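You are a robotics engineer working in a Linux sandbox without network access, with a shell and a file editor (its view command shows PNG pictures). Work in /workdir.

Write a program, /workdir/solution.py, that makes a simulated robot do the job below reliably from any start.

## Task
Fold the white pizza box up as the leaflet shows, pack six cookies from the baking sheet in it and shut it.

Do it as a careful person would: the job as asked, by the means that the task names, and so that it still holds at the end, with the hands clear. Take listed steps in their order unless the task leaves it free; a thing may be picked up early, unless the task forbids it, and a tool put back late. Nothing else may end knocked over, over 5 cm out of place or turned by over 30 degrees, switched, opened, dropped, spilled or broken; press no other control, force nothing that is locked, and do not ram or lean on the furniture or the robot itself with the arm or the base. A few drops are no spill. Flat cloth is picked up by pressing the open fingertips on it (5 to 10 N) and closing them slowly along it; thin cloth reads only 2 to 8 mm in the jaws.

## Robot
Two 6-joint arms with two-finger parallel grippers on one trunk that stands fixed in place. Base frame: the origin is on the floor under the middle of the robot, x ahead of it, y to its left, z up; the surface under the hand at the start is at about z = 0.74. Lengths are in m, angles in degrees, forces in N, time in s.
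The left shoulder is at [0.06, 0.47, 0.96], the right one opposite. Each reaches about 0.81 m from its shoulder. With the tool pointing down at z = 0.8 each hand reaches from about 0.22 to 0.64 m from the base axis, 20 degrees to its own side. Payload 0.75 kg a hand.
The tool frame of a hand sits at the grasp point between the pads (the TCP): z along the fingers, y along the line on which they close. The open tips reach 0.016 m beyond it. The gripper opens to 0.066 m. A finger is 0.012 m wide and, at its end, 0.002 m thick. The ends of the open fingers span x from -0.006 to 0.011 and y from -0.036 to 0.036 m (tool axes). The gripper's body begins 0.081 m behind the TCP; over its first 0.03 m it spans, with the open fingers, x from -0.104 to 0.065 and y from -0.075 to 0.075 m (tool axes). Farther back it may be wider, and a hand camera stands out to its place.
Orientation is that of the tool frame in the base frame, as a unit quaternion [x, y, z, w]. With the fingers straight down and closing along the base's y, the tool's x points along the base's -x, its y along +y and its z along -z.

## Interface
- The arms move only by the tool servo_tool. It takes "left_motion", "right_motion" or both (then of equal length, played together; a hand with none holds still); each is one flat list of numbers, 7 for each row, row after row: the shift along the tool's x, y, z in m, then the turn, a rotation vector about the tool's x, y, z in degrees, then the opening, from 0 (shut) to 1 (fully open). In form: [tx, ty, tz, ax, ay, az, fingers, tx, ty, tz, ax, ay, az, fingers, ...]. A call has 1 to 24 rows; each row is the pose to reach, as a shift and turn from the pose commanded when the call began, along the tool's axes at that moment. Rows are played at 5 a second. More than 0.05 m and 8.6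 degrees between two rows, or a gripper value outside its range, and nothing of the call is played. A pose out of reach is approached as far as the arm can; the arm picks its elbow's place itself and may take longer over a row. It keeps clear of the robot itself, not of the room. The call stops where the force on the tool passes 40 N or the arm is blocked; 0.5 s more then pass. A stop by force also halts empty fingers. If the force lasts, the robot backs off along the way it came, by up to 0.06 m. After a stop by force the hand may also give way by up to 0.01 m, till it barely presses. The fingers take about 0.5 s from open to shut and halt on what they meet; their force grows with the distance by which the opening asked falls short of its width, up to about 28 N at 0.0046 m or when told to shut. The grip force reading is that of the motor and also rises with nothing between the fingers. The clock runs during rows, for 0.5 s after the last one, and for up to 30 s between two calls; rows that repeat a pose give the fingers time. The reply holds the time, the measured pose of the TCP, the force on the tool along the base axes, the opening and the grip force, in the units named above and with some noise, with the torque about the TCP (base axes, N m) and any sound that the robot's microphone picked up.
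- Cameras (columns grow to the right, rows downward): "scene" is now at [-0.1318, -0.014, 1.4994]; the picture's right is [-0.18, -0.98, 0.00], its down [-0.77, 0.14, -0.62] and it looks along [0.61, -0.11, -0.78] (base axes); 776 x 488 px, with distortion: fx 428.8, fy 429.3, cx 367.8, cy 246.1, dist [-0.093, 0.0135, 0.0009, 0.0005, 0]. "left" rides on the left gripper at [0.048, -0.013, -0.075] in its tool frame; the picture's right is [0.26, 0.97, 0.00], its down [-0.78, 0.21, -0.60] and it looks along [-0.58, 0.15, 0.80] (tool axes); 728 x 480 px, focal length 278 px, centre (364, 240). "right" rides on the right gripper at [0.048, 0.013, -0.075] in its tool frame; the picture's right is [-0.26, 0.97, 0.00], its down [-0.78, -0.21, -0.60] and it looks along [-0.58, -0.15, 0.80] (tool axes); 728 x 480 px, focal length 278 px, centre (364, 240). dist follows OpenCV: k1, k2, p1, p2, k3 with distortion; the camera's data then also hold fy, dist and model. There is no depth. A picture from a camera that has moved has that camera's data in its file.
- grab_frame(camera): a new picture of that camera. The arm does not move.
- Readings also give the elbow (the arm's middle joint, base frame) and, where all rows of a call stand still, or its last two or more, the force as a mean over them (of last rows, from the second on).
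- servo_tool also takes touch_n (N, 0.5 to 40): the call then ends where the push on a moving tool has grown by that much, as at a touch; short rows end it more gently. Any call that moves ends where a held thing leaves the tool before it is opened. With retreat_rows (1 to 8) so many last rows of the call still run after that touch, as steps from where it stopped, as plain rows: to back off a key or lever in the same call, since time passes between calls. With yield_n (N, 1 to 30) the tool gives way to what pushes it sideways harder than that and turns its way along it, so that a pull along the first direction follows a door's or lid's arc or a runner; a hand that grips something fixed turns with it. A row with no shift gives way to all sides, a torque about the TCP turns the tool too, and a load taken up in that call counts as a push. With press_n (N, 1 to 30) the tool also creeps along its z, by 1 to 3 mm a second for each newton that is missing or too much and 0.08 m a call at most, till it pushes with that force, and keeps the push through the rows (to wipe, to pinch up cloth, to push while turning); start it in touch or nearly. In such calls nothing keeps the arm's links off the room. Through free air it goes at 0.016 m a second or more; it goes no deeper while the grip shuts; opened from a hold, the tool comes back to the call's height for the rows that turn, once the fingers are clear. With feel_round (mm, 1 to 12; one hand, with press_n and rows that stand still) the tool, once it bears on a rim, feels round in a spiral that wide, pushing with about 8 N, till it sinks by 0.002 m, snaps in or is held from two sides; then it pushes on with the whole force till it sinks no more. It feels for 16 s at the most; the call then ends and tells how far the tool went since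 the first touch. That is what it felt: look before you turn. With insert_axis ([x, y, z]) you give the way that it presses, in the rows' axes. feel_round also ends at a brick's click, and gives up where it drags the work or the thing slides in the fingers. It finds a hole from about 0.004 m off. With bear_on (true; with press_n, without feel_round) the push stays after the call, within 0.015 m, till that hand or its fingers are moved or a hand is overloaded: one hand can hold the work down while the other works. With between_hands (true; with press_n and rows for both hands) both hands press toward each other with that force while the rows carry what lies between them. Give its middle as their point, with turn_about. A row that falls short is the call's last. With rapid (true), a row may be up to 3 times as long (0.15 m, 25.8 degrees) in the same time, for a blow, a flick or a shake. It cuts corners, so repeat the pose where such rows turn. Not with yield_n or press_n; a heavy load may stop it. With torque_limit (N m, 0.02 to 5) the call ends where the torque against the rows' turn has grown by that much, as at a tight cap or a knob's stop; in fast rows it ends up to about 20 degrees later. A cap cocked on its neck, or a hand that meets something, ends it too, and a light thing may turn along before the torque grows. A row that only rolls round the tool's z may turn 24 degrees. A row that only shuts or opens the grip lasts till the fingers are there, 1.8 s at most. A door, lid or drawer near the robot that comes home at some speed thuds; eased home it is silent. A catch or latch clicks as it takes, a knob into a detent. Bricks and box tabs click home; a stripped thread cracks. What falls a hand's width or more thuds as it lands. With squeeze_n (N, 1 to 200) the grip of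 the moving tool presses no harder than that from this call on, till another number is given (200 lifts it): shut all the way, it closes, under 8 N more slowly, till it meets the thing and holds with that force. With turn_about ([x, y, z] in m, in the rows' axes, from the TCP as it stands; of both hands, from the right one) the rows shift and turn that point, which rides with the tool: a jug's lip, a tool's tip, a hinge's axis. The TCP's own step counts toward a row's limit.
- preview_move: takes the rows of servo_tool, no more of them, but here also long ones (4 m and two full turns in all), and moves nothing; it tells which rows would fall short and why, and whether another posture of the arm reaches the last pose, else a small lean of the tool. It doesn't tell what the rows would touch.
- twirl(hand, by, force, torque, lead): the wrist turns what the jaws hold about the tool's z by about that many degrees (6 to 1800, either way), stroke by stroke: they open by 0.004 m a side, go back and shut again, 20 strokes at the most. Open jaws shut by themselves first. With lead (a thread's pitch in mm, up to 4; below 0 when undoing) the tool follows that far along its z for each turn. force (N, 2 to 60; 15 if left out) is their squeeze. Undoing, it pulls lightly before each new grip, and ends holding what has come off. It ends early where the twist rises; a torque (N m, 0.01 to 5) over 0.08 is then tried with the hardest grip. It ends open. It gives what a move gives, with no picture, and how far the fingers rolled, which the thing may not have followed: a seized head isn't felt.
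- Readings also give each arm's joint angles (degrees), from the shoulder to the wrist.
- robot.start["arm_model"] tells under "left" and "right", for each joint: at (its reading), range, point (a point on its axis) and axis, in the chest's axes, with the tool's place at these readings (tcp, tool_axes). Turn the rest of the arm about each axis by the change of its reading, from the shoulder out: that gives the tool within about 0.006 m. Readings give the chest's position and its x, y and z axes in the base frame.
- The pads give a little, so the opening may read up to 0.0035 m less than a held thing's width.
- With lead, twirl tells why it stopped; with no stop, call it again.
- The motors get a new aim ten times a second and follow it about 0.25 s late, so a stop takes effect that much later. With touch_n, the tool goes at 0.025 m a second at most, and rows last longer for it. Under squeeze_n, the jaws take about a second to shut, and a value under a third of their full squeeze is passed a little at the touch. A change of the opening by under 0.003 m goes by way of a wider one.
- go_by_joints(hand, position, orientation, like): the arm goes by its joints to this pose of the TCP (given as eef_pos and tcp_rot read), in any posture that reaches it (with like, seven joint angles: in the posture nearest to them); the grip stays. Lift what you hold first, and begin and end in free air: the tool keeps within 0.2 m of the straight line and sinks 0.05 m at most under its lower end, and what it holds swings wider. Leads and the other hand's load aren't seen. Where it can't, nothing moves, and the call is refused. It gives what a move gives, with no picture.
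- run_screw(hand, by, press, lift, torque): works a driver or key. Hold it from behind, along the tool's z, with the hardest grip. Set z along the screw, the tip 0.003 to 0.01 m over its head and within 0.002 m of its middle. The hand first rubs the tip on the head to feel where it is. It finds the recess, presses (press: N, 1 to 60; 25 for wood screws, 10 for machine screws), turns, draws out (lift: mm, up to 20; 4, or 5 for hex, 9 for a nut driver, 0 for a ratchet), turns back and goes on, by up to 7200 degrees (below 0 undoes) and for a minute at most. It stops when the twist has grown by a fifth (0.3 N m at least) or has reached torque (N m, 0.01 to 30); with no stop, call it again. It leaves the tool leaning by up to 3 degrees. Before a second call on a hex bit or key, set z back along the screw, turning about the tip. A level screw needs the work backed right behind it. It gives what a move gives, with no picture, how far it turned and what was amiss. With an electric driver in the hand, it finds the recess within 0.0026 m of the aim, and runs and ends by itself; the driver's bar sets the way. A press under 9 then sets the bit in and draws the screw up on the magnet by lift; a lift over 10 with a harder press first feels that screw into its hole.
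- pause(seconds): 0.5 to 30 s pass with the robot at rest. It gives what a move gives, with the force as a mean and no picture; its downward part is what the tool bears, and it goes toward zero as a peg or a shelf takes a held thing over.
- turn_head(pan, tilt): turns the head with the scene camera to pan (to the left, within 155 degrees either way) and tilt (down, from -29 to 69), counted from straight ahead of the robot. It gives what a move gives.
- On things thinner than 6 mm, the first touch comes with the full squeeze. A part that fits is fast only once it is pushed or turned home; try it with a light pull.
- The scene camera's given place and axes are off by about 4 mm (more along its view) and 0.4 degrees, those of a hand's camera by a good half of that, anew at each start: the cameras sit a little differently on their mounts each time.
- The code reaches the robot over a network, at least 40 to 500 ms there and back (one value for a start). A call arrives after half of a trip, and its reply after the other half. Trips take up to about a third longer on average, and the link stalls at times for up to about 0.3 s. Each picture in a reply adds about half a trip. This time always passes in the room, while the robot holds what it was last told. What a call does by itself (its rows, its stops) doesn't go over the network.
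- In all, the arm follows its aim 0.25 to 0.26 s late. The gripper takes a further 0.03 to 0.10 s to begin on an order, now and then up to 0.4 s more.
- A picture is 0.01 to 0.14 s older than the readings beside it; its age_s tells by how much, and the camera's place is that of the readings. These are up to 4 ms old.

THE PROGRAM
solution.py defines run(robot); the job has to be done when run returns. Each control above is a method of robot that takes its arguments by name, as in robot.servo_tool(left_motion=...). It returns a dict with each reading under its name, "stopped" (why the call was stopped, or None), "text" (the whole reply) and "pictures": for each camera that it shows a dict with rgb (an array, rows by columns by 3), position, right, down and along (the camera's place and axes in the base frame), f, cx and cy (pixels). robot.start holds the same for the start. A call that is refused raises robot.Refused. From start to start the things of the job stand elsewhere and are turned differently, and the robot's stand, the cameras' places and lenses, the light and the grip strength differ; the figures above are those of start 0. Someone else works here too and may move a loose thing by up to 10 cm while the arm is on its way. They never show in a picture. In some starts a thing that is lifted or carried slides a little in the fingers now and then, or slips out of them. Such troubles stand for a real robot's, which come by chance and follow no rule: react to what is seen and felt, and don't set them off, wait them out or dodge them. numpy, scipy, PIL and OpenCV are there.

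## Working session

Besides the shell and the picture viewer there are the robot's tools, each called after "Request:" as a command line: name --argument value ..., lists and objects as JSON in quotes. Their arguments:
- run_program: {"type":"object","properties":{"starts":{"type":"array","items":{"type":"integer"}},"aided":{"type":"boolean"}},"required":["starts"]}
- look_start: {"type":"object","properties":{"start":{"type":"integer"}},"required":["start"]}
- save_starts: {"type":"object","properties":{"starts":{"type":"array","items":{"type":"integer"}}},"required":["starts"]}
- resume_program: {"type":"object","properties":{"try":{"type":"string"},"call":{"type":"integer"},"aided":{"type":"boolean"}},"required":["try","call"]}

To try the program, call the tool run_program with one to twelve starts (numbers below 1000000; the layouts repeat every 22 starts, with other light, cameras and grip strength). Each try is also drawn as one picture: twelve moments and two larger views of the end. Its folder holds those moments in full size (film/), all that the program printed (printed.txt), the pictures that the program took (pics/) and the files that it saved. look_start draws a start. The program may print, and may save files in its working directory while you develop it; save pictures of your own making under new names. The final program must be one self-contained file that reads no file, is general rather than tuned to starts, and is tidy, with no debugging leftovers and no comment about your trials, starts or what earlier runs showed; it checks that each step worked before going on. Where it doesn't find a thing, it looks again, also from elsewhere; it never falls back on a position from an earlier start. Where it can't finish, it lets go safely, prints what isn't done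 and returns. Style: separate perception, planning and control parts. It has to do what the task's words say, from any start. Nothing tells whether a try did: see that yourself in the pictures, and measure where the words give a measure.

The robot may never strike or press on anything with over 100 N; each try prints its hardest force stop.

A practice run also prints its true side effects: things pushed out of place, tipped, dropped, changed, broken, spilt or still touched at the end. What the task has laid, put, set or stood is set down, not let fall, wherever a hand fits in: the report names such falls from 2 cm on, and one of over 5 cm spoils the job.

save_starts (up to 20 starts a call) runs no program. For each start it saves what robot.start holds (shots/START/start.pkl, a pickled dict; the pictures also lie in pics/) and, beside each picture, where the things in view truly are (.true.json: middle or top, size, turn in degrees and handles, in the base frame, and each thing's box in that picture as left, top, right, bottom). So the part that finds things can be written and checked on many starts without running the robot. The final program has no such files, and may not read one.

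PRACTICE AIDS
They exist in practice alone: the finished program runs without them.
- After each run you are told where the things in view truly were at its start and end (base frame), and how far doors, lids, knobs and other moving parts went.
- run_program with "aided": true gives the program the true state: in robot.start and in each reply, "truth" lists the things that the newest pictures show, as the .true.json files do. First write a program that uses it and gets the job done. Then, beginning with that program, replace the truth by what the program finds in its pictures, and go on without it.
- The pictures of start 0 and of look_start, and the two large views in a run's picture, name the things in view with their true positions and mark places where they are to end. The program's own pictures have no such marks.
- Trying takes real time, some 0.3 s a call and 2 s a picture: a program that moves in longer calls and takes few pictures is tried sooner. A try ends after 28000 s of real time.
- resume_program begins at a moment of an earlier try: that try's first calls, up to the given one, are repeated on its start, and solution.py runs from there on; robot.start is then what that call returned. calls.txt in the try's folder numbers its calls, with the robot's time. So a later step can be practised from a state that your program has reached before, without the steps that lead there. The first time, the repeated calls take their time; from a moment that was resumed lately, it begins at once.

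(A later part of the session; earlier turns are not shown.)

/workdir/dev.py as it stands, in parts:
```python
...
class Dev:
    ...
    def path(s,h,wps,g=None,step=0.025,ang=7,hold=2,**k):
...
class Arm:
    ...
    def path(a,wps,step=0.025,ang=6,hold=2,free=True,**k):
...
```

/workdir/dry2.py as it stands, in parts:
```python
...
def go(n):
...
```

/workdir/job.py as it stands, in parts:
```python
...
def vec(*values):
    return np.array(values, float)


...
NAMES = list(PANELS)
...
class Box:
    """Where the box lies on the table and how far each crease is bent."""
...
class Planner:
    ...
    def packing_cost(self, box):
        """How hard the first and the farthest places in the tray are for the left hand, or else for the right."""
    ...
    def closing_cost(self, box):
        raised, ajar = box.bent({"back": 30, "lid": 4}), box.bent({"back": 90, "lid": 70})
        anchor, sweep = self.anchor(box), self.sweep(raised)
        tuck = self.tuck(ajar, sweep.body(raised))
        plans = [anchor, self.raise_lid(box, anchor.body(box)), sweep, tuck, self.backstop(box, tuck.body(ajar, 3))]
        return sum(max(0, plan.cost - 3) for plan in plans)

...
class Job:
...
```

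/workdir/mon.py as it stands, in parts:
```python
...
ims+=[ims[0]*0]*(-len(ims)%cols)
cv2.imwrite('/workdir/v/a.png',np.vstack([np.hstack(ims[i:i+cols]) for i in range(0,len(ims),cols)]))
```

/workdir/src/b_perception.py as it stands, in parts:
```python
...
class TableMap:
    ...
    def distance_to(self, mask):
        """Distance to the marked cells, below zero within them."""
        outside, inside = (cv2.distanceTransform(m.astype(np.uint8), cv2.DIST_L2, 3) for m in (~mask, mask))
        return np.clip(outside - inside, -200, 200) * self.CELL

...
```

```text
truly, at the start (base frame, m): white pizza box middle [0.382, -0.201, 0.741], turned 147.0 degrees; cookie middle [0.334, 0.082, 0.753], turned -91.0 degrees; white pizza box inside top [0.381, -0.203, 0.743], turned 147.0 degrees; cookie middle [0.383, 0.185, 0.753], turned 119.0 degrees; cookie middle [0.356, 0.263, 0.753], turned 19.0 degrees; cookie middle [0.28, 0.236, 0.753], turned 69.0 degrees; cookie middle [0.307, 0.159, 0.753], turned 169.0 degrees; cookie middle [0.41, 0.108, 0.753], turned -141.0 degrees; white pizza box right side middle [0.28, -0.136, 0.741], turned to 0.0 degrees (shut 90.0, open 0.0); white pizza box right front ear middle [0.349, -0.029, 0.741], turned to -0.0 degrees (shut 90.0, open 0.0); white pizza box front wall middle [0.45, -0.095, 0.741], turned to -0.0 degrees (shut 90.0, open 0.0); white pizza box wall top middle [0.464, -0.072, 0.741], turned to -0.0 degrees (shut 90.0, open 0.0); white pizza box right back ear middle [0.213, -0.242, 0.741], turned to 0.0 degrees (shut 90.0, open 0.0); white pizza box inner wall middle [0.479, -0.05, 0.741], turned to 0.0 degrees (shut 90.0, open 0.0); white pizza box back wall middle [0.314, -0.307, 0.741], turned to -0.0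 degrees (shut 90.0, open 0.0); baking sheet middle [0.345, 0.172, 0.742], turned -161.0 degrees
truly, at the end (base frame, m): white pizza box middle [0.448, -0.084, 0.742], turned -178.0 degrees; cookie middle [0.334, 0.082, 0.753], turned -91.0 degrees; white pizza box inside top [0.448, -0.086, 0.743], turned -178.0 degrees; cookie middle [0.383, 0.185, 0.753], turned 119.0 degrees; cookie middle [0.356, 0.263, 0.753], turned 19.0 degrees; cookie middle [0.28, 0.236, 0.753], turned 69.0 degrees; cookie middle [0.307, 0.159, 0.753], turned 169.0 degrees; cookie middle [0.41, 0.108, 0.753], turned -141.0 degrees; white pizza box right lid wing middle [0.355, -0.338, 0.756], turned to 52.3 degrees (shut 90.0, open 0.0); white pizza box lid flap middle [0.463, -0.432, 0.76], turned to 73.0 degrees (shut 90.0, open 0.0); white pizza box lid middle [0.458, -0.33, 0.741], turned to 0.0 degrees (shut 90.0, open 0.0); pink ice cream ball middle [0.526, 0.39, 0.771], turned -20.0 degrees; stand pillar middle [0.516, 0.302, 0.789], turned -90.0 degrees; white pizza box right back ear middle [0.382, -0.188, 0.766], turned to 84.3 degrees (shut 90.0, open 0.0); white pizza box left lid wing middle [0.548, -0.33, 0.76], turned to 95.5 degrees (shut 90.0, open 0.0); stand pillar middle [0.568, 0.302, 0.789], turned -90.0 degrees
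truly, parts that move: white pizza box right side turns from 90 (shut) to 0 (open) degrees: 0 at the start, 0 to 137.4 on the way, 89.6 at the end; white pizza box right front ear turns from 90 (shut) to 0 (open) degrees: -0 at the start, -4.3 to 146.9 on the way, 89.6 at the end; white pizza box front wall turns from 90 (shut) to 0 (open) degrees: -0 at the start, -0.4 to 90.6 on the way, 89.4 at the end; white pizza box wall top turns from 90 (shut) to 0 (open) degrees: -0 at the start, -0.3 to 96.6 on the way, 93.3 at the end; white pizza box right back ear turns from 90 (shut) to 0 (open) degrees: 0 at the start, -4.5 to 163.1 on the way, 84.3 at the end; white pizza box inner wall turns from 90 (shut) to 0 (open) degrees: 0 at the start, 0 to 110.3 on the way, 85.8 at the end; white pizza box back wall turns from 90 (shut) to 0 (open) degrees: -0 at the start, -0.9 to 1.3 on the way, -0 at the end; white pizza box left lid wing turns from 90 (shut) to 0 (open) degrees: 0 at the start, 0 to 165.7 on the way, 95.5 at the end
Gave up at: folding the right wing up. Not done: folding the lid's wings and flap, packing six cookies, shutting the lid.

start 111: the program ran to its end; ended at 1405 s after 676 calls; force stops 1, the hardest at 42 N; side effects: none; picture: runs/067_start111/film.png
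truly, at the start (base frame, m): white pizza box middle [0.322, -0.074, 0.741], turned 158.0 degrees; cookie middle [0.317, 0.225, 0.753], turned 114.0 degrees; white pizza box inside top [0.322, -0.076, 0.743], turned 158.0 degrees; cookie middle [0.481, 0.237, 0.753], turned -86.0 degrees; cookie middle [0.393, 0.311, 0.753], turned 64.0 degrees; cookie middle [0.475, 0.317, 0.753], turned -36.0 degrees; cookie middle [0.399, 0.231, 0.753], turned 14.0 degrees; cookie middle [0.311, 0.305, 0.753], turned 164.0 degrees; white pizza box right side middle [0.21, -0.029, 0.741], turned to 0.0 degrees (shut 90.0, open 0.0); white pizza box front wall middle [0.369, 0.043, 0.741], turned to -0.0 degrees (shut 90.0, open 0.0); white pizza box right front ear middle [0.258, 0.089, 0.741], turned to -0.0 degrees (shut 90.0, open 0.0); white pizza box wall top middle [0.379, 0.068, 0.741], turned to -0.0 degrees (shut 90.0, open 0.0); stand pillar middle [0.466, 0.402, 0.789], turned -90.0 degrees; white pizza box inner wall middle [0.389, 0.093, 0.741], turned to 0.0 degrees (shut 90.0, open 0.0); baking sheet middle [0.396, 0.271, 0.742], turned 94.0 degrees; stand pillar middle [0.518, 0.402, 0.789], turned -90.0 degrees
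truly, at the end (base frame, m): stand pillar middle [0.466, 0.402, 0.789], turned -90.0 degrees; pink ice cream ball middle [0.476, 0.49, 0.771], turned -20.0 degrees; purple t-shirt middle [0.289, -0.657, 0.771]; stand pillar middle [0.518, 0.402, 0.789], turned -90.0 degrees; baking sheet middle [0.396, 0.271, 0.742], turned 94.0 degrees; purple ice cream ball middle [0.546, 0.49, 0.771], turned 120.0 degrees; wafer roll middle [0.566, 0.402, 0.783], turned -90.0 degrees; wafer roll middle [0.602, 0.402, 0.783], turned -90.0 degrees; blue ice cream ball middle [0.616, 0.49, 0.771], turned -90.0 degrees; topping board middle [0.601, 0.45, 0.755], turned -90.0 degrees; wafer roll middle [0.638, 0.402, 0.783], turned -90.0 degrees; checked dishcloth middle [0.551, -0.65, 0.742]; white pizza box back wall middle [0.451, -0.143, 0.766], turned to 87.4 degrees (shut 90.0, open 0.0); wafer roll middle [0.674, 0.402, 0.783], turned -90.0 degrees
truly, parts that move: white pizza box right side turns from 90 (shut) to 0 (open) degrees: 0 at the start, 0 to 137.6 on the way, 89.5 at the end; white pizza box front wall turns from 90 (shut) to 0 (open) degrees: -0 at the start, -1.2 to 90.6 on the way, 89.4 at the end; white pizza box right front ear turns from 90 (shut) to 0 (open) degrees: -0 at the start, -4.6 to 143.6 on the way, 89.6 at the end; white pizza box wall top turns from 90 (shut) to 0 (open) degrees: -0 at the start, -0.1 to 96.5 on the way, 93.1 at the end; white pizza box inner wall turns from 90 (shut) to 0 (open) degrees: 0 at the start, 0 to 110 on the way, 86 at the end; white pizza box left side turns from 90 (shut) to 0 (open) degrees: 0 at the start, 0 to 138.7 on the way, 89.6 at the end; white pizza box back wall turns from 90 (shut) to 0 (open) degrees: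 -0 at the start, -1.1 to 90.5 on the way, 87.4 at the end; white pizza box right back ear turns from 90 (shut) to 0 (open) degrees: 0 at the start, -4.7 to 163.4 on the way, 90 at the end
packing six cookies: the cookie is not between the fingers
Done: the box is folded, packed with six cookies and shut.

start 115: the program ran to its end; ended at 1338 s after 825 calls; force stops 2, the hardest at 40 N; side effects: none; picture: runs/067_start115/film.png
truly, at the start (base frame, m): white pizza box middle [0.311, -0.299, 0.741], turned -157.0 degrees; cookie middle [0.36, 0.05, 0.753], turned -3.0 degrees; white pizza box inside top [0.312, -0.301, 0.743], turned -157.0 degrees; cookie middle [0.298, 0.147, 0.753], turned 147.0 degrees; cookie middle [0.378, 0.128, 0.753], turned 47.0 degrees; cookie middle [0.28, 0.069, 0.753], turned 97.0 degrees; cookie middle [0.458, 0.109, 0.753], turned -53.0 degrees; cookie middle [0.439, 0.032, 0.753], turned -103.0 degrees; stand pillar middle [0.466, 0.252, 0.789], turned -90.0 degrees; baking sheet middle [0.369, 0.089, 0.742], turned 77.0 degrees; white pizza box left side middle [0.423, -0.253, 0.741], turned to 0.0 degrees (shut 90.0, open 0.0); stand pillar middle [0.518, 0.252, 0.789], turned -90.0 degrees; white pizza box left front ear middle [0.373, -0.135, 0.741], turned to -0.0 degrees (shut 90.0, open 0.0); white pizza box front wall middle [0.263, -0.183, 0.741], turned to -0.0 degrees (shut 90.0, open 0.0); wafer roll middle [0.566, 0.252, 0.783], turned -90.0 degrees; white pizza box left back ear middle [0.471, -0.368, 0.741], turned to 0.0 degrees (shut 90.0, open 0.0)
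truly, at the end (base frame, m): pink ice cream ball middle [0.476, 0.34, 0.771], turned -20.0 degrees; stand pillar middle [0.466, 0.252, 0.789], turned -90.0 degrees; white pizza box back wall middle [0.408, -0.201, 0.766], turned to 87.5 degrees (shut 90.0, open 0.0); purple ice cream ball middle [0.546, 0.34, 0.771], turned 120.0 degrees; stand pillar middle [0.518, 0.252, 0.789], turned -90.0 degrees; cone stand base middle [0.566, 0.605, 0.749], turned -90.0 degrees; wafer roll middle [0.566, 0.252, 0.783], turned -90.0 degrees; blue ice cream ball middle [0.616, 0.34, 0.771], turned -90.0 degrees; white pizza box right lid wing middle [0.312, -0.106, 0.769], turned to 91.1 degrees (shut 90.0, open 0.0); purple t-shirt middle [0.289, -0.807, 0.771]; white pizza box lid middle [0.404, -0.105, 0.788], turned to 93.5 degrees (shut 90.0, open 0.0); white pizza box right side middle [0.307, -0.102, 0.766], turned to 89.6 degrees (shut 90.0, open 0.0); wafer roll middle [0.602, 0.252, 0.783], turned -90.0 degrees; topping board middle [0.601, 0.3, 0.755], turned -90.0 degrees; baking sheet middle [0.372, 0.109, 0.742], turned 83.0 degrees
truly, parts that move: white pizza box left side turns from 90 (shut) to 0 (open) degrees: 0 at the start, 0 to 138.7 on the way, 89.6 at the end; white pizza box left front ear turns from 90 (shut) to 0 (open) degrees: -0 at the start, -6.3 to 147.3 on the way, 89.6 at the end; white pizza box front wall turns from 90 (shut) to 0 (open) degrees: -0 at the start, -0.5 to 90.6 on the way, 89.4 at the end; white pizza box left back ear turns from 90 (shut) to 0 (open) degrees: 0 at the start, -6.5 to 162.5 on the way, 89.9 at the end; white pizza box wall top turns from 90 (shut) to 0 (open) degrees: 0 at the start, -0.4 to 94.4 on the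 way, 93.4 at the end; white pizza box back wall turns from 90 (shut) to 0 (open) degrees: -0 at the start, -0.9 to 90.5 on the way, 87.5 at the end; white pizza box inner wall turns from 90 (shut) to 0 (open) degrees: 0 at the start, 0 to 110.5 on the way, 85.7 at the end; white pizza box right back ear turns from 90 (shut) to 0 (open) degrees: 0 at the start, -3.6 to 161.8 on the way, 90 at the end
Done: the box is folded, packed with six cookies and shut.

start 119: the program ran to its end; ended at 1485 s after 835 calls; force stops 0; side effects: none; picture: runs/067_start119/film.png
truly, at the start (base frame, m): white pizza box middle [0.368, -0.261, 0.741], turned -169.0 degrees; cookie middle [0.306, 0.07, 0.753], turned 174.0 degrees; white pizza box inside top [0.369, -0.262, 0.743], turned -169.0 degrees; cookie middle [0.465, 0.108, 0.753], turned -26.0 degrees; cookie middle [0.484, 0.03, 0.753], turned -76.0 degrees; cookie middle [0.404, 0.011, 0.753], turned 24.0 degrees; cookie middle [0.325, -0.008, 0.753], turned 124.0 degrees; cookie middle [0.386, 0.089, 0.753], turned 74.0 degrees; baking sheet middle [0.395, 0.05, 0.742], turned 104.0 degrees; stand pillar middle [0.466, 0.252, 0.789], turned -90.0 degrees; white pizza box front wall middle [0.344, -0.137, 0.741], turned to -0.0 degrees (shut 90.0, open 0.0); white pizza box wall top middle [0.339, -0.11, 0.741], turned to -0.0 degrees (shut 90.0, open 0.0); white pizza box inner wall middle [0.334, -0.084, 0.741], turned to 0.0 degrees (shut 90.0, open 0.0); white pizza box right front ear middle [0.226, -0.159, 0.741], turned to -0.0 degrees (shut 90.0, open 0.0); stand pillar middle [0.518, 0.252, 0.789], turned -90.0 degrees; white pizza box right side middle [0.25, -0.284, 0.741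], turned to 0.0 degrees (shut 90.0, open 0.0)
truly, at the end (base frame, m): white pizza box right back ear middle [0.289, -0.311, 0.766], turned to 89.9 degrees (shut 90.0, open 0.0); white pizza box back wall middle [0.359, -0.304, 0.766], turned to 87.3 degrees (shut 90.0, open 0.0); pink ice cream ball middle [0.476, 0.34, 0.771], turned -20.0 degrees; white pizza box lid middle [0.343, -0.21, 0.792], turned to 91.1 degrees (shut 90.0, open 0.0); white pizza box right lid wing middle [0.252, -0.221, 0.773], turned to 91.2 degrees (shut 90.0, open 0.0); stand pillar middle [0.466, 0.252, 0.789], turned -90.0 degrees; white pizza box right side middle [0.247, -0.218, 0.766], turned to 89.4 degrees (shut 90.0, open 0.0); purple ice cream ball middle [0.546, 0.34, 0.771], turned 120.0 degrees; stand pillar middle [0.518, 0.252, 0.789], turned -90.0 degrees; white pizza box left side middle [0.437, -0.187, 0.766], turned to 89.4 degrees (shut 90.0, open 0.0); cone stand base middle [0.566, 0.605, 0.749], turned -90.0 degrees; wafer roll middle [0.566, 0.252, 0.783], turned -90.0 degrees; blue ice cream ball middle [0.616, 0.34, 0.771], turned -90.0 degrees; white pizza box wall top middle [0.326, -0.105, 0.79], turned to 88.8 degrees (shut 90.0, open 0.0); purple t-shirt middle [0.289, -0.807, 0.771]; white pizza box lid flap middle [0.327, -0.113, 0.775], turned to 88.2 degrees (shut 90.0, open 0.0)
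truly, parts that move: white pizza box front wall turns from 90 (shut) to 0 (open) degrees: -0 at the start, -0.1 to 90.6 on the way, 89.4 at the end; white pizza box wall top turns from 90 (shut) to 0 (open) degrees: -0 at the start, -0 to 89.4 on the way, 88.8 at the end; white pizza box inner wall turns from 90 (shut) to 0 (open) degrees: 0 at the start, 0 to 111.4 on the way, 90.4 at the end; white pizza box right front ear turns from 90 (shut) to 0 (open) degrees: -0 at the start, -4.5 to 148.8 on the way, 89.6 at the end; white pizza box right side turns from 90 (shut) to 0 (open) degrees: 0 at the start, 0 to 137.6 on the way, 89.4 at the end; white pizza box left front ear turns from 90 (shut) to 0 (open) degrees: -0 at the start, -6.6 to 145.6 on the way, 89.6 at the end; white pizza box right back ear turns from 90 (shut) to 0 (open) degrees: 0 at the start, -1 to 161.2 on the way, 89.9 at the end; white pizza box right lid wing turns from 90 (shut) to 0 (open) degrees: 0 at the start, 0 to 164 on the way, 91.2 at the end
folding the flap up: the flap cannot be seen
folding the flap up: the flap cannot be seen
folding the flap up: the flap cannot be seen
Done: the box is folded, packed with six cookies and shut.

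start 121: the program ran to its end; ended at 1395 s after 682 calls; force stops 0; side effects: none; picture: runs/067_start121/film.png
truly, at the start (base frame, m): white pizza box middle [0.446, -0.249, 0.741], turned -168.0 degrees; cookie middle [0.39, 0.085, 0.753], turned 157.0 degrees; white pizza box inside top [0.446, -0.251, 0.743], turned -168.0 degrees; cookie middle [0.381, 0.166, 0.753], turned 57.0 degrees; cookie middle [0.46, 0.176, 0.753], turned 7.0 degrees; cookie middle [0.47, 0.094, 0.753], turned 107.0 degrees; cookie middle [0.4, 0.003, 0.753], turned -103.0 degrees; cookie middle [0.48, 0.013, 0.753], turned -153.0 degrees; white pizza box right front ear middle [0.302, -0.149, 0.741], turned to -0.0 degrees (shut 90.0, open 0.0); white pizza box front wall middle [0.42, -0.126, 0.741], turned to -0.0 degrees (shut 90.0, open 0.0); white pizza box wall top middle [0.415, -0.099, 0.741], turned to -0.0 degrees (shut 90.0, open 0.0); white pizza box inner wall middle [0.409, -0.073, 0.741], turned to 0.0 degrees (shut 90.0, open 0.0); white pizza box right side middle [0.328, -0.274, 0.741], turned to 0.0 degrees (shut 90.0, open 0.0); white pizza box left front ear middle [0.538, -0.1, 0.741], turned to -0.0 degrees (shut 90.0, open 0.0); baking sheet middle [0.43, 0.089, 0.742], turned -173.0 degrees; white pizza box left side middle [0.564, -0.224, 0.741], turned to 0.0 degrees (shut 90.0, open 0.0)
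truly, at the end (base frame, m): white pizza box back wall middle [0.424, -0.308, 0.766], turned to 87.5 degrees (shut 90.0, open 0.0); white pizza box right lid wing middle [0.332, -0.21, 0.77], turned to 91.2 degrees (shut 90.0, open 0.0); white pizza box right side middle [0.327, -0.206, 0.766], turned to 89.5 degrees (shut 90.0, open 0.0); white pizza box lid middle [0.423, -0.213, 0.789], turned to 92.9 degrees (shut 90.0, open 0.0); white pizza box left side middle [0.52, -0.205, 0.766], turned to 89.5 degrees (shut 90.0, open 0.0); pink ice cream ball middle [0.626, 0.34, 0.771], turned -20.0 degrees; white pizza box wall top middle [0.423, -0.107, 0.79], turned to 89.6 degrees (shut 90.0, open 0.0); white pizza box lid flap middle [0.423, -0.115, 0.768], turned to 86.7 degrees (shut 90.0, open 0.0); stand pillar middle [0.616, 0.252, 0.789], turned -90.0 degrees; purple t-shirt middle [0.439, -0.807, 0.771]; white pizza box front wall middle [0.423, -0.104, 0.766], turned to 89.4 degrees (shut 90.0, open 0.0)
truly, parts that move: white pizza box right front ear turns from 90 (shut) to 0 (open) degrees: -0 at the start, -5.3 to 147.4 on the way, 89.6 at the end; white pizza box front wall turns from 90 (shut) to 0 (open) degrees: -0 at the start, -0.2 to 90.6 on the way, 89.4 at the end; white pizza box wall top turns from 90 (shut) to 0 (open) degrees: -0 at the start, -0.3 to 90.3 on the way, 89.6 at the end; white pizza box inner wall turns from 90 (shut) to 0 (open) degrees: 0 at the start, 0 to 111.4 on the way, 89.6 at the end; white pizza box right side turns from 90 (shut) to 0 (open) degrees: 0 at the start, 0 to 138.1 on the way, 89.5 at the end; white pizza box left front ear turns from 90 (shut) to 0 (open) degrees: -0 at the start, -4.6 to 149.8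 on the way, 90 at the end; white pizza box left side turns from 90 (shut) to 0 (open) degrees: 0 at the start, 0 to 137.6 on the way, 89.5 at the end; white pizza box right back ear turns from 90 (shut) to 0 (open) degrees: 0 at the start, -5.5 to 162.9 on the way, 90.2 at the end
Done: the box is folded, packed with six cookies and shut.

start 123: the program ran to its end; ended at 1332 s after 756 calls; force stops 0; side effects: none; picture: runs/067_start123/film.png
truly, at the start (base frame, m): white pizza box middle [0.356, -0.199, 0.741], turned -148.0 degrees; cookie middle [0.478, 0.12, 0.753], turned -20.0 degrees; white pizza box inside top [0.357, -0.201, 0.743], turned -148.0 degrees; cookie middle [0.478, 0.2, 0.753], turned -70.0 degrees; cookie middle [0.396, 0.2, 0.753], turned -170.0 degrees; cookie middle [0.314, 0.12, 0.753], turned 140.0 degrees; cookie middle [0.314, 0.2, 0.753], turned 90.0 degrees; cookie middle [0.396, 0.12, 0.753], turned -120.0 degrees; white pizza box left side middle [0.459, -0.136, 0.741], turned to 0.0 degrees (shut 90.0, open 0.0); white pizza box front wall middle [0.29, -0.092, 0.741], turned to -0.0 degrees (shut 90.0, open 0.0); white pizza box left front ear middle [0.392, -0.027, 0.741], turned to -0.0 degrees (shut 90.0, open 0.0); white pizza box wall top middle [0.276, -0.069, 0.741], turned to 0.0 degrees (shut 90.0, open 0.0); white pizza box back wall middle [0.423, -0.306, 0.741], turned to -0.0 degrees (shut 90.0, open 0.0); white pizza box left back ear middle [0.525, -0.242, 0.741], turned to 0.0 degrees (shut 90.0, open 0.0); white pizza box inner wall middle [0.262, -0.046, 0.741], turned to 0.0 degrees (shut 90.0, open 0.0); white pizza box right side middle [0.254, -0.263, 0.741], turned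 to 0.0 degrees (shut 90.0, open 0.0)
truly, at the end (base frame, m): stand pillar middle [0.516, 0.352, 0.789], turned -90.0 degrees; pink ice cream ball middle [0.526, 0.44, 0.771], turned -20.0 degrees; purple t-shirt middle [0.339, -0.707, 0.771]; stand pillar middle [0.568, 0.352, 0.789], turned -90.0 degrees; purple ice cream ball middle [0.596, 0.44, 0.771], turned 120.0 degrees; wafer roll middle [0.616, 0.352, 0.783], turned -90.0 degrees; baking sheet middle [0.396, 0.16, 0.742], turned -90.0 degrees; white pizza box back wall middle [0.448, -0.138, 0.766], turned to 87.5 degrees (shut 90.0, open 0.0); wafer roll middle [0.652, 0.352, 0.783], turned -90.0 degrees; blue ice cream ball middle [0.666, 0.44, 0.771], turned -90.0 degrees; topping board middle [0.651, 0.4, 0.755], turned -90.0 degrees
truly, parts that move: white pizza box left side turns from 90 (shut) to 0 (open) degrees: 0 at the start, 0 to 138.7 on the way, 90.2 at the end; white pizza box front wall turns from 90 (shut) to 0 (open) degrees: -0 at the start, -0.2 to 90.6 on the way, 89.4 at the end; white pizza box left front ear turns from 90 (shut) to 0 (open) degrees: -0 at the start, -6.2 to 147.6 on the way, 89.6 at the end; white pizza box wall top turns from 90 (shut) to 0 (open) degrees: 0 at the start, 0 to 93.8 on the way, 93 at the end; white pizza box back wall turns from 90 (shut) to 0 (open) degrees: -0 at the start, -1.2 to 90.5 on the way, 87.5 at the end; white pizza box left back ear turns from 90 (shut) to 0 (open) degrees: 0 at the start, -6.4 to 161.7 on the way, 90 at the end; white pizza box inner wall turns from 90 (shut) to 0 (open) degrees: 0 at the start, 0 to 111.5 on the way, 86.1 at the end; white pizza box right side turns from 90 (shut) to 0 (open) degrees: 0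 at the start, 0 to 138.2 on the way, 89.5 at the end
packing six cookies: the cookie is not where it was
Done: the box is folded, packed with six cookies and shut.

start 129: the program ran to its end; ended at 1363 s after 695 calls; force stops 0; side effects: none; picture: runs/067_start129/film.png
truly, at the start (base frame, m): white pizza box middle [0.448, -0.24, 0.741], turned -175.0 degrees; cookie middle [0.585, 0.194, 0.753], turned -17.0 degrees; white pizza box inside top [0.448, -0.242, 0.743], turned -175.0 degrees; cookie middle [0.51, 0.162, 0.753], turned 83.0 degrees; cookie middle [0.434, 0.13, 0.753], turned -177.0 degrees; cookie middle [0.541, 0.088, 0.753], turned 33.0 degrees; cookie middle [0.466, 0.056, 0.753], turned 133.0 degrees; cookie middle [0.616, 0.12, 0.753], turned -67.0 degrees; white pizza box right side middle [0.328, -0.251, 0.741], turned to 0.0 degrees (shut 90.0, open 0.0); white pizza box right front ear middle [0.316, -0.124, 0.741], turned to -0.0 degrees (shut 90.0, open 0.0); white pizza box front wall middle [0.437, -0.115, 0.741], turned to -0.0 degrees (shut 90.0, open 0.0); white pizza box wall top middle [0.434, -0.087, 0.741], turned to -0.0 degrees (shut 90.0, open 0.0); white pizza box inner wall middle [0.432, -0.061, 0.741], turned to 0.0 degrees (shut 90.0, open 0.0); white pizza box right back ear middle [0.339, -0.376, 0.741], turned to 0.0 degrees (shut 90.0, open 0.0); white pizza box back wall middle [0.459, -0.365, 0.741], turned to -0.0 degrees (shut 90.0, open 0.0); white pizza box left side middle [0.568, -0.229, 0.741], turned to 0.0 degrees (shut 90.0, open 0.0)
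truly, at the end (base frame, m): white pizza box middle [0.491, -0.109, 0.741], turned -179.0 degrees; cookie middle [0.545, -0.141, 0.752], turned 114.0 degrees; white pizza box inside top [0.492, -0.11, 0.743], turned -179.0 degrees; cookie middle [0.442, -0.137, 0.752], turned 52.0 degrees; cookie middle [0.434, 0.13, 0.753], turned -177.0 degrees; cookie middle [0.616, 0.121, 0.753], turned -67.0 degrees; cookie middle [0.585, 0.194, 0.753], turned -17.0 degrees; cookie middle [0.51, 0.162, 0.753], turned 83.0 degrees; white pizza box right lid wing middle [0.405, -0.359, 0.76], turned to 98.4 degrees (shut 90.0, open 0.0); white pizza box lid flap middle [0.495, -0.457, 0.76], turned to 73.0 degrees (shut 90.0, open 0.0); white pizza box lid middle [0.494, -0.355, 0.742], turned to -0.0 degrees (shut 90.0, open 0.0); white pizza box right back ear middle [0.423, -0.209, 0.766], turned to 87.0 degrees (shut 90.0, open 0.0); white pizza box left lid wing middle [0.583, -0.357, 0.76], turned to 97.3 degrees (shut 90.0, open 0.0); white pizza box back wall middle [0.493, -0.234, 0.741], turned to 0.0 degrees (shut 90.0, open 0.0); purple t-shirt middle [0.439, -0.757, 0.771]; pink ice cream ball middle [0.626, 0.39, 0.771], turned -20.0 degrees
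truly, parts that move: white pizza box right side turns from 90 (shut) to 0 (open) degrees: 0 at the start, 0 to 137.3 on the way, 89.5 at the end; white pizza box right front ear turns from 90 (shut) to 0 (open) degrees: -0 at the start, -4.1 to 135.5 on the way, 89.6 at the end; white pizza box front wall turns from 90 (shut) to 0 (open) degrees: -0 at the start, -0.3 to 90.6 on the way, 89.4 at the end; white pizza box wall top turns from 90 (shut) to 0 (open) degrees: -0 at the start, -0 to 97.6 on the way, 93.1 at the end; white pizza box inner wall turns from 90 (shut) to 0 (open) degrees: 0 at the start, 0 to 110.6 on the way, 86 at the end; white pizza box right back ear turns from 90 (shut) to 0 (open) degrees: 0 at the start, -4.3 to 162 on the way, 87 at the end; white pizza box back wall turns from 90 (shut) to 0 (open) degrees: -0 at the start, -1.1 to 2.3 on the way, 0 at the end; white pizza box left side turns from 90 (shut) to 0 (open) degrees: 0 at the start, 0 to 139.1 on the way, 91.2 at the end
packing six cookies: the left arm cannot reach
packing six cookies: the left arm cannot reach
packing six cookies: the left arm cannot reach
packing six cookies: the left arm cannot reach
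packing six cookies: the left arm cannot reach
packing six cookies: the left arm cannot reach
packing six cookies: the left arm cannot reach
packing six cookies: the left arm cannot reach
packing six cookies: the left arm cannot reach
packing six cookies: the left arm cannot reach
packing six cookies: the left arm cannot reach
packing six cookies: the left arm cannot reach
packing six cookies: the left arm cannot reach
packing six cookies: the left arm cannot reach
packing six cookies: the left arm cannot reach
packing six cookies: the left arm cannot reach
Gave up at: packing six cookies. Not done: packing six cookies, shutting the lid.

start 113: the program ran to its end; ended at 1180 s after 701 calls; force stops 0; side effects: none; picture: runs/067_start113/film.png
truly, at the start (base frame, m): white pizza box middle [0.334, -0.065, 0.741], turned 143.0 degrees; cookie middle [0.42, 0.314, 0.753], turned 52.0 degrees; white pizza box inside top [0.333, -0.066, 0.743], turned 143.0 degrees; cookie middle [0.408, 0.234, 0.753], turned 1.0 degrees; cookie middle [0.339, 0.326, 0.753], turned 151.0 degrees; cookie middle [0.327, 0.247, 0.753], turned 102.0 degrees; cookie middle [0.501, 0.301, 0.753], turned -48.0 degrees; cookie middle [0.489, 0.222, 0.753], turned -98.0 degrees; white pizza box right side middle [0.238, 0.007, 0.741], turned to 0.0 degrees (shut 90.0, open 0.0); white pizza box right front ear middle [0.314, 0.109, 0.741], turned to 0.0 degrees (shut 90.0, open 0.0); white pizza box front wall middle [0.41, 0.036, 0.741], turned to -0.0 degrees (shut 90.0, open 0.0); white pizza box wall top middle [0.426, 0.058, 0.741], turned to -0.0 degrees (shut 90.0, open 0.0); white pizza box inner wall middle [0.442, 0.079, 0.741], turned to 0.0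 degrees (shut 90.0, open 0.0); stand pillar middle [0.466, 0.452, 0.789], turned -90.0 degrees; white pizza box right back ear middle [0.163, -0.093, 0.741], turned to 0.0 degrees (shut 90.0, open 0.0); stand pillar middle [0.518, 0.452, 0.789], turned -90.0 degrees
truly, at the end (base frame, m): purple t-shirt middle [0.289, -0.607, 0.771]; stand pillar middle [0.466, 0.452, 0.789], turned -90.0 degrees; pink ice cream ball middle [0.476, 0.54, 0.771], turned -20.0 degrees; stand pillar middle [0.518, 0.452, 0.789], turned -90.0 degrees; baking sheet middle [0.414, 0.275, 0.742], turned 81.0 degrees; wafer roll middle [0.566, 0.452, 0.783], turned -90.0 degrees; purple ice cream ball middle [0.546, 0.54, 0.771], turned 120.0 degrees; wafer roll middle [0.602, 0.452, 0.783], turned -90.0 degrees; checked dishcloth middle [0.551, -0.6, 0.742]; topping board middle [0.601, 0.5, 0.755], turned -90.0 degrees; blue ice cream ball middle [0.616, 0.54, 0.771], turned -90.0 degrees; wafer roll middle [0.638, 0.452, 0.783], turned -90.0 degrees; white pizza box back wall middle [0.448, -0.124, 0.766], turned to 87.5 degrees (shut 90.0, open 0.0); wafer roll middle [0.674, 0.452, 0.783], turned -90.0 degrees
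truly, parts that move: white pizza box right side turns from 90 (shut) to 0 (open) degrees: 0 at the start, 0 to 137 on the way, 89.6 at the end; white pizza box right front ear turns from 90 (shut) to 0 (open) degrees: 0 at the start, -3.6 to 140.8 on the way, 89.6 at the end; white pizza box front wall turns from 90 (shut) to 0 (open) degrees: -0 at the start, -1.8 to 90.6 on the way, 89.4 at the end; white pizza box wall top turns from 90 (shut) to 0 (open) degrees: -0 at the start, -0.3 to 95 on the way, 93.8 at the end; white pizza box inner wall turns from 90 (shut) to 0 (open) degrees: 0 at the start, 0 to 110.3 on the way, 85.3 at the end; white pizza box right back ear turns from 90 (shut) to 0 (open) degrees: 0 at the start, -3.8 to 160.6 on the way, 90 at the end; white pizza box left lid wing turns from 90 (shut) to 0 (open) degrees: 0 at the start, 0 to 166.2 on the way, 96 at the end; white pizza box lid turns from 90 (shut) to 0 (open) degrees: -0 at the start, -1.4 to 93.3 on the way, 93.3 at the end
packing six cookies: the cookie is not where it was
Done: the box is folded, packed with six cookies and shut.

start 118: the program ran to its end; ended at 1223 s after 722 calls; force stops 1, the hardest at 42 N; side effects: none; picture: runs/067_start118/film.png
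truly, at the start (base frame, m): white pizza box middle [0.379, -0.275, 0.741], turned 168.0 degrees; cookie middle [0.478, 0.087, 0.753], turned -64.0 degrees; white pizza box inside top [0.379, -0.276, 0.743], turned 168.0 degrees; cookie middle [0.323, -0.01, 0.753], turned 146.0 degrees; cookie middle [0.487, 0.008, 0.753], turned -14.0 degrees; cookie middle [0.405, -0.001, 0.753], turned -114.0 degrees; cookie middle [0.396, 0.079, 0.753], turned -164.0 degrees; cookie middle [0.315, 0.07, 0.753], turned 96.0 degrees; white pizza box front wall middle [0.405, -0.151, 0.741], turned to -0.0 degrees (shut 90.0, open 0.0); white pizza box right side middle [0.261, -0.25, 0.741], turned to 0.0 degrees (shut 90.0, open 0.0); white pizza box wall top middle [0.41, -0.125, 0.741], turned to -0.0 degrees (shut 90.0, open 0.0); white pizza box left side middle [0.498, -0.299, 0.741], turned to 0.0 degrees (shut 90.0, open 0.0); white pizza box right front ear middle [0.287, -0.125, 0.741], turned to -0.0 degrees (shut 90.0, open 0.0); white pizza box inner wall middle [0.416, -0.098, 0.741], turned to 0.0 degrees (shut 90.0, open 0.0); white pizza box back wall middle [0.354, -0.398, 0.741], turned to -0.0 degrees (shut 90.0, open 0.0); white pizza box left front ear middle [0.523, -0.174, 0.741], turned to -0.0 degrees (shut 90.0, open 0.0)
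truly, at the end (base frame, m): white pizza box back wall middle [0.351, -0.314, 0.766], turned to 87.4 degrees (shut 90.0, open 0.0); white pizza box lid middle [0.341, -0.219, 0.789], turned to 92.8 degrees (shut 90.0, open 0.0); white pizza box right lid wing middle [0.25, -0.224, 0.77], turned to 91.2 degrees (shut 90.0, open 0.0); white pizza box right side middle [0.244, -0.221, 0.766], turned to 89.6 degrees (shut 90.0, open 0.0); pink ice cream ball middle [0.526, 0.34, 0.771], turned -20.0 degrees; stand pillar middle [0.516, 0.252, 0.789], turned -90.0 degrees; white pizza box left side middle [0.437, -0.202, 0.766], turned to 89.6 degrees (shut 90.0, open 0.0); purple ice cream ball middle [0.596, 0.34, 0.771], turned 120.0 degrees; white pizza box wall top middle [0.331, -0.114, 0.789], turned to 93.6 degrees (shut 90.0, open 0.0); stand pillar middle [0.568, 0.252, 0.789], turned -90.0 degrees; white pizza box lid flap middle [0.332, -0.122, 0.769], turned to 86.8 degrees (shut 90.0, open 0.0); white pizza box right front ear middle [0.264, -0.12, 0.766], turned to 89.6 degrees (shut 90.0, open 0.0); white pizza box inner wall middle [0.331, -0.117, 0.765], turned to 85.5 degrees (shut 90.0, open 0.0); white pizza box front wall middle [0.33, -0.11, 0.766], turned to 89.4 degrees (shut 90.0, open 0.0); purple t-shirt middle [0.339, -0.807, 0.771]; cone stand base middle [0.616, 0.605, 0.749], turned -90.0 degrees
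truly, parts that move: white pizza box front wall turns from 90 (shut) to 0 (open) degrees: -0 at the start, -0.1 to 90.6 on the way, 89.4 at the end; white pizza box right side turns from 90 (shut) to 0 (open) degrees: 0 at the start, 0 to 137.2 on the way, 89.6 at the end; white pizza box wall top turns from 90 (shut) to 0 (open) degrees: -0 at the start, -0 to 97 on the way, 93.6 at the end; white pizza box left side turns from 90 (shut) to 0 (open) degrees: 0 at the start, 0 to 138 on the way, 89.6 at the end; white pizza box right front ear turns from 90 (shut) to 0 (open) degrees: -0 at the start, -3.9 to 146.5 on the way, 89.6 at the end; white pizza box inner wall turns from 90 (shut) to 0 (open) degrees: 0 at the start, 0 to 110.3 on the way, 85.5 at the end; white pizza box back wall turns from 90 (shut) to 0 (open) degrees: -0 at the start, -1 to 90.5 on the way, 87.4 at the end; white pizza box left front ear turns from 90 (shut) to 0 (open) degrees: -0 at the start, -5.1 to 144.2 on the way, 89.6 at the end
Done: the box is folded, packed with six cookies and shut.
```

```bash
cd /workdir; ls runs/067_start131 runs/067_start131/pics | head -12; ls runs/067_start131/pics | wc -l; sed -n '1,3p' runs/067_start131/calls.txt | cut -c1-250; grep -c click runs/067_start{130,119,121,127,118}/calls.txt; tail -n 200 runs/067_start131/calls.txt | head -40 | cut -c1-150
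```

```text
runs/067_start131:
calls.txt
film
film.png
pics
printed.txt
solution.py

runs/067_start131/pics:
000_left.json
000_left.png
000_right.json
514
1 2.6 s servo_tool
2 6.4 s servo_tool
3 7.5 s turn_head
runs/067_start130/calls.txt:0
runs/067_start119/calls.txt:0
runs/067_start121/calls.txt:0
runs/067_start127/calls.txt:0
runs/067_start118/calls.txt:0
580 935.3 s servo_tool
581 935.4 s grab_frame
582 935.6 s grab_frame
583 936.8 s servo_tool
584 937.7 s servo_tool
585 941.3 s servo_tool
586 944.9 s pause
587 947.7 s servo_tool
588 947.8 s grab_frame
589 947.9 s grab_frame
590 949.8 s servo_tool
591 949.9 s grab_frame
592 950.0 s grab_frame
593 951.3 s servo_tool
594 952.2 s servo_tool
595 953.2 s servo_tool
596 956.6 s servo_tool
597 960.2 s pause
598 963.0 s servo_tool
599 963.1 s grab_frame
600 963.2 s grab_frame
601 965.1 s servo_tool
602 965.2 s grab_frame
603 965.4 s grab_frame
604 966.5 s servo_tool
605 967.5 s servo_tool
606 968.5 s servo_tool
607 971.9 s servo_tool
608 975.5 s pause
609 978.3 s servo_tool
610 978.4 s grab_frame
611 978.5 s grab_frame
612 980.4 s servo_tool
613 980.5 s grab_frame
614 980.6 s grab_frame
615 981.8 s servo_tool
616 982.8 s servo_tool
617 986.2 s servo_tool
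618 989.8 s pause
619 992.5 s servo_tool
```

View /workdir/runs/067_start131/film.png

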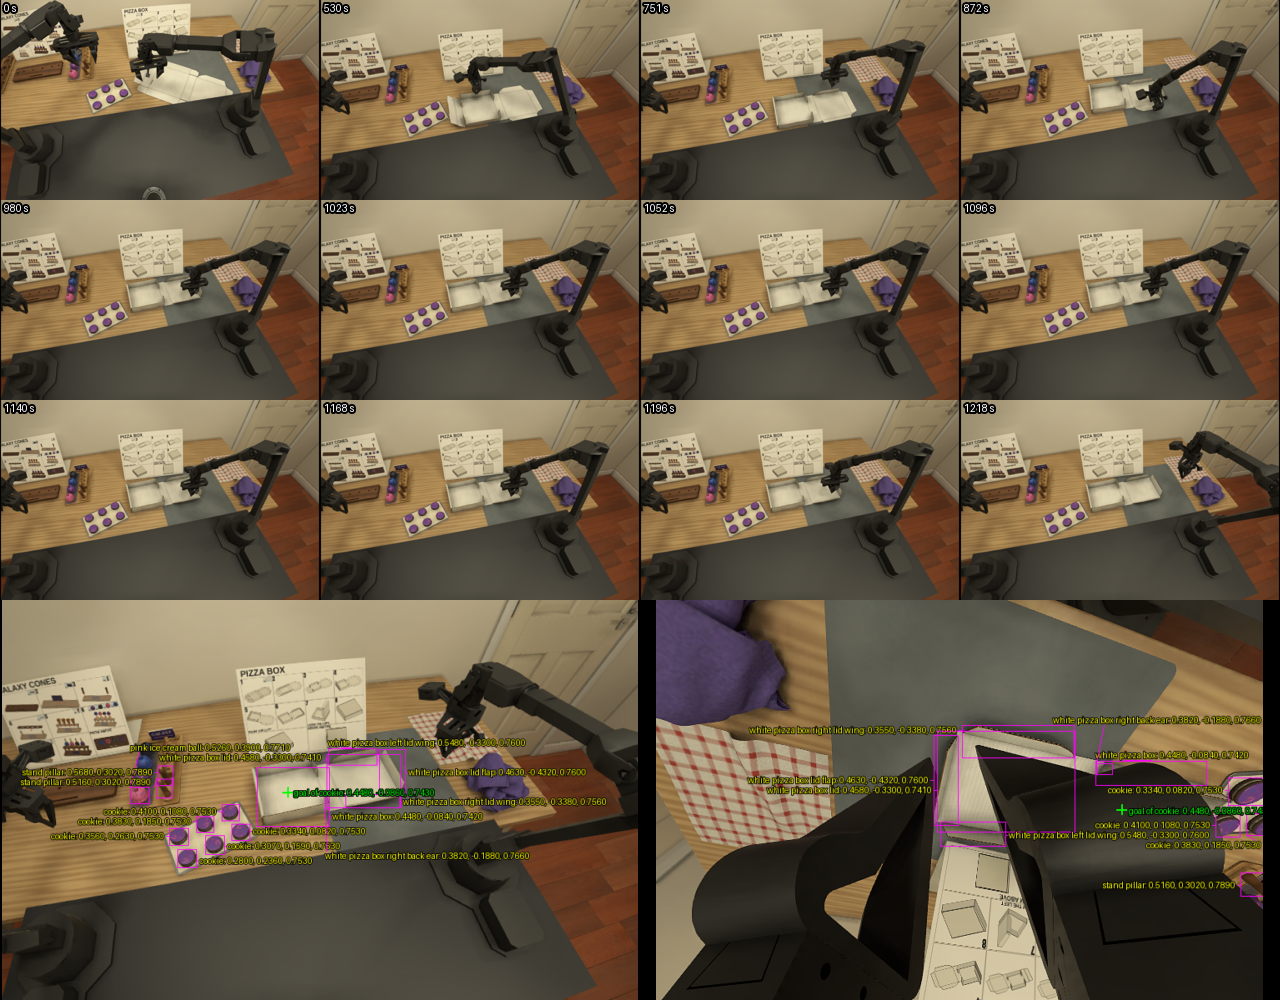

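```bash
cd /workdir && sed -n '525,579p' runs/067_start131/calls.txt | awk '{printf "%s:%s%s ", $1, substr($4,1,2), ($4=="pause"?"@"$2:"")}'; echo; ls runs/067_start131/pics/*.png | sed 's#.*/##' | tr '\n' ' ' | cut -c1-100; cat > um.py <<'E'
import sys,cv2,numpy as np,glob
# um.py RUN COLS SCALE callnumbers : pictures of an unaided try
run='/workdir/runs/'+sys.argv[1];cols=int(sys.argv[2]);sc=float(sys.argv[3])
def table(run):
    g=[int(l.split()[0]) for l in open(run+'/calls.txt') if 'grab_frame' in l]
    fs=sorted((f for f in glob.glob(run+'/pics/*.png') if '/000_' not in f),key=lambda f:int(f.split('/')[-1].split('_')[0]));print(len(g),len(fs));return dict(zip(g,fs))
T=table(run);ims=[]
for n in sys.argv[4:]:
    im=cv2.resize(cv2.imread(T[int(n)]),(int(728*sc),int(480*sc)),interpolation=cv2.INTER_AREA);cv2.putText(im,n,(4,16),0,.55,(0,255,255),2);ims.append(im)
ims+=[ims[0]*0]*(-len(ims)%cols)
cv2.imwrite('/workdir/v/a.png',np.vstack([np.hstack(ims[i:i+cols]) for i in range(0,len(ims),cols)]))
E
```

```text
525:se 526:se 527:se 528:gr 529:gr 530:se 531:se 532:se 533:se 534:se 535:se 536:se 537:gr 538:gr 539:se 540:se 541:se 542:se 543:se 544:se 545:se 546:se 547:se 548:gr 549:gr 550:se 551:se 552:se 553:se 554:se 555:se 556:se 557:se 558:gr 559:gr 560:se 561:se 562:se 563:se 564:se 565:se 566:se 567:se 568:gr 569:gr 570:se 571:gr 572:gr 573:se 574:se 575:se 576:pa@930.4 577:se 578:gr 579:gr 
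000_left.png 000_right.png 000_scene.png 005_scene.png 007_scene.png 008_right.png 010_scene.png 011
```

```bash
cd /workdir && python3 um.py 067_start131 3 0.7 558 568 571 559 569 572
```

```text
254 254
```

View /workdir/v/a.png

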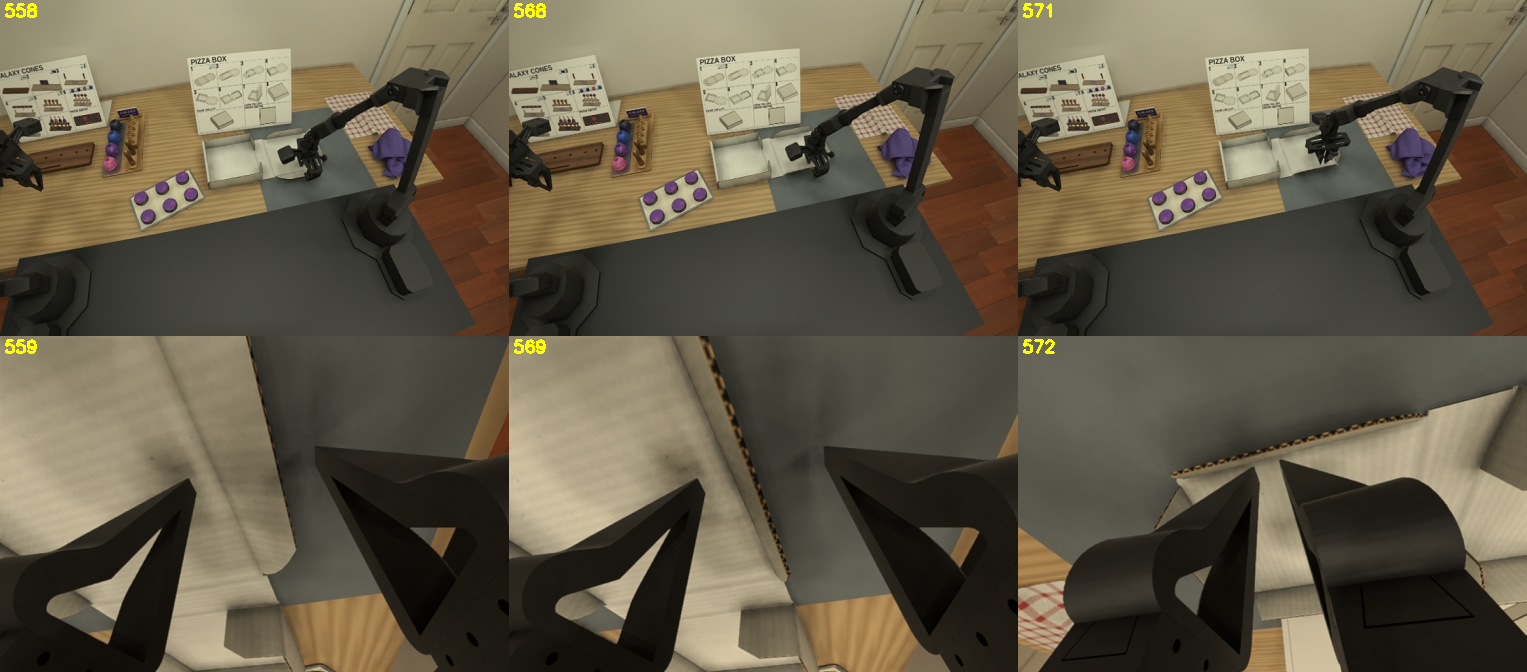

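```bash
cd /workdir && tail -n 130 runs/067_start129/calls.txt | awk '{printf "%s:%s ", $1, substr($4,1,2)}' | cut -c1-900; echo; cat > /tmp/ck.py <<'E'
import sys;sys.path.insert(0,'/workdir')
import dry2
from dry2 import *
def steps(j):
    def setup():
        j.eyes.box=Box(.491,-.109,181,{'left side':90,'right side':90,'front':90,'rim':93,'inner':86,'left wing':95,'right wing':95,'flap':73,**{n:87 for n in NAMES if 'ear' in n}})
        j.eyes.table.things[:]=False;j.eyes.table.distances['things']=j.eyes.table.distance_to(j.eyes.table.standing)
        j.eyes.cookies=[c+vec(float(sys.argv[1]),float(sys.argv[2]),0) for c in j.eyes.cookies]
        print('cost',j.planner.packing_cost(j.box),j.planner.closing_cost(j.box));j.tray_placed=True
    return {'s':j.survey,'u':setup,'p':j.pack}
Job.steps=steps
go(19)
E
python3 /tmp/ck.py 0 0;python3 /tmp/ck.py 0.008 -0.008
```

```text
566:se 567:se 568:gr 569:se 570:gr 571:se 572:se 573:se 574:se 575:gr 576:gr 577:se 578:gr 579:se 580:se 581:se 582:se 583:gr 584:gr 585:se 586:gr 587:se 588:se 589:se 590:se 591:gr 592:gr 593:se 594:gr 595:se 596:se 597:se 598:se 599:gr 600:gr 601:se 602:gr 603:se 604:se 605:se 606:se 607:gr 608:gr 609:se 610:gr 611:se 612:se 613:se 614:se 615:gr 616:gr 617:se 618:gr 619:se 620:se 621:se 622:se 623:gr 624:gr 625:se 626:gr 627:se 628:se 629:se 630:se 631:gr 632:gr 633:se 634:gr 635:se 636:se 637:se 638:se 639:gr 640:gr 641:se 642:gr 643:se 644:se 645:se 646:se 647:gr 648:gr 649:se 650:gr 651:se 652:se 653:se 654:se 655:gr 656:gr 657:se 658:gr 659:se 660:se 661:se 662:se 663:gr 664:gr 665:se 666:gr 667:se 668:se 669:se 670:se 671:gr 672:gr 673:se 674:gr 675:se 676:se 677:se 678:se 679:gr 680:gr 681:se 682:gr 683:se 684:se 685:se 686:se 687:gr 688:gr 689:se 690:gr 691:se 692:se 693:se 694:

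cost 12.0 0
19 1s/248s (448,-240,185) pack cl10/25!0/18 cr0/0 cl10/25!0/18 cr0/0 cl20/25!0/18 cr0/0 cl10/25!0/18 cr0/0 cl10/25!0/18 cr0/15 [acking six cookies. Not done: p.]
cost 12.0 0
19 1s/248s (448,-240,185) pack cl10/25!0/18 cr0/0 cl15/25!0/18 cr0/0 cl25/25!0/18 cr0/0 cl10/25!0/18 cr0/0 cl10/25!0/18 cr0/15 [acking six cookies. Not done: p.]
```

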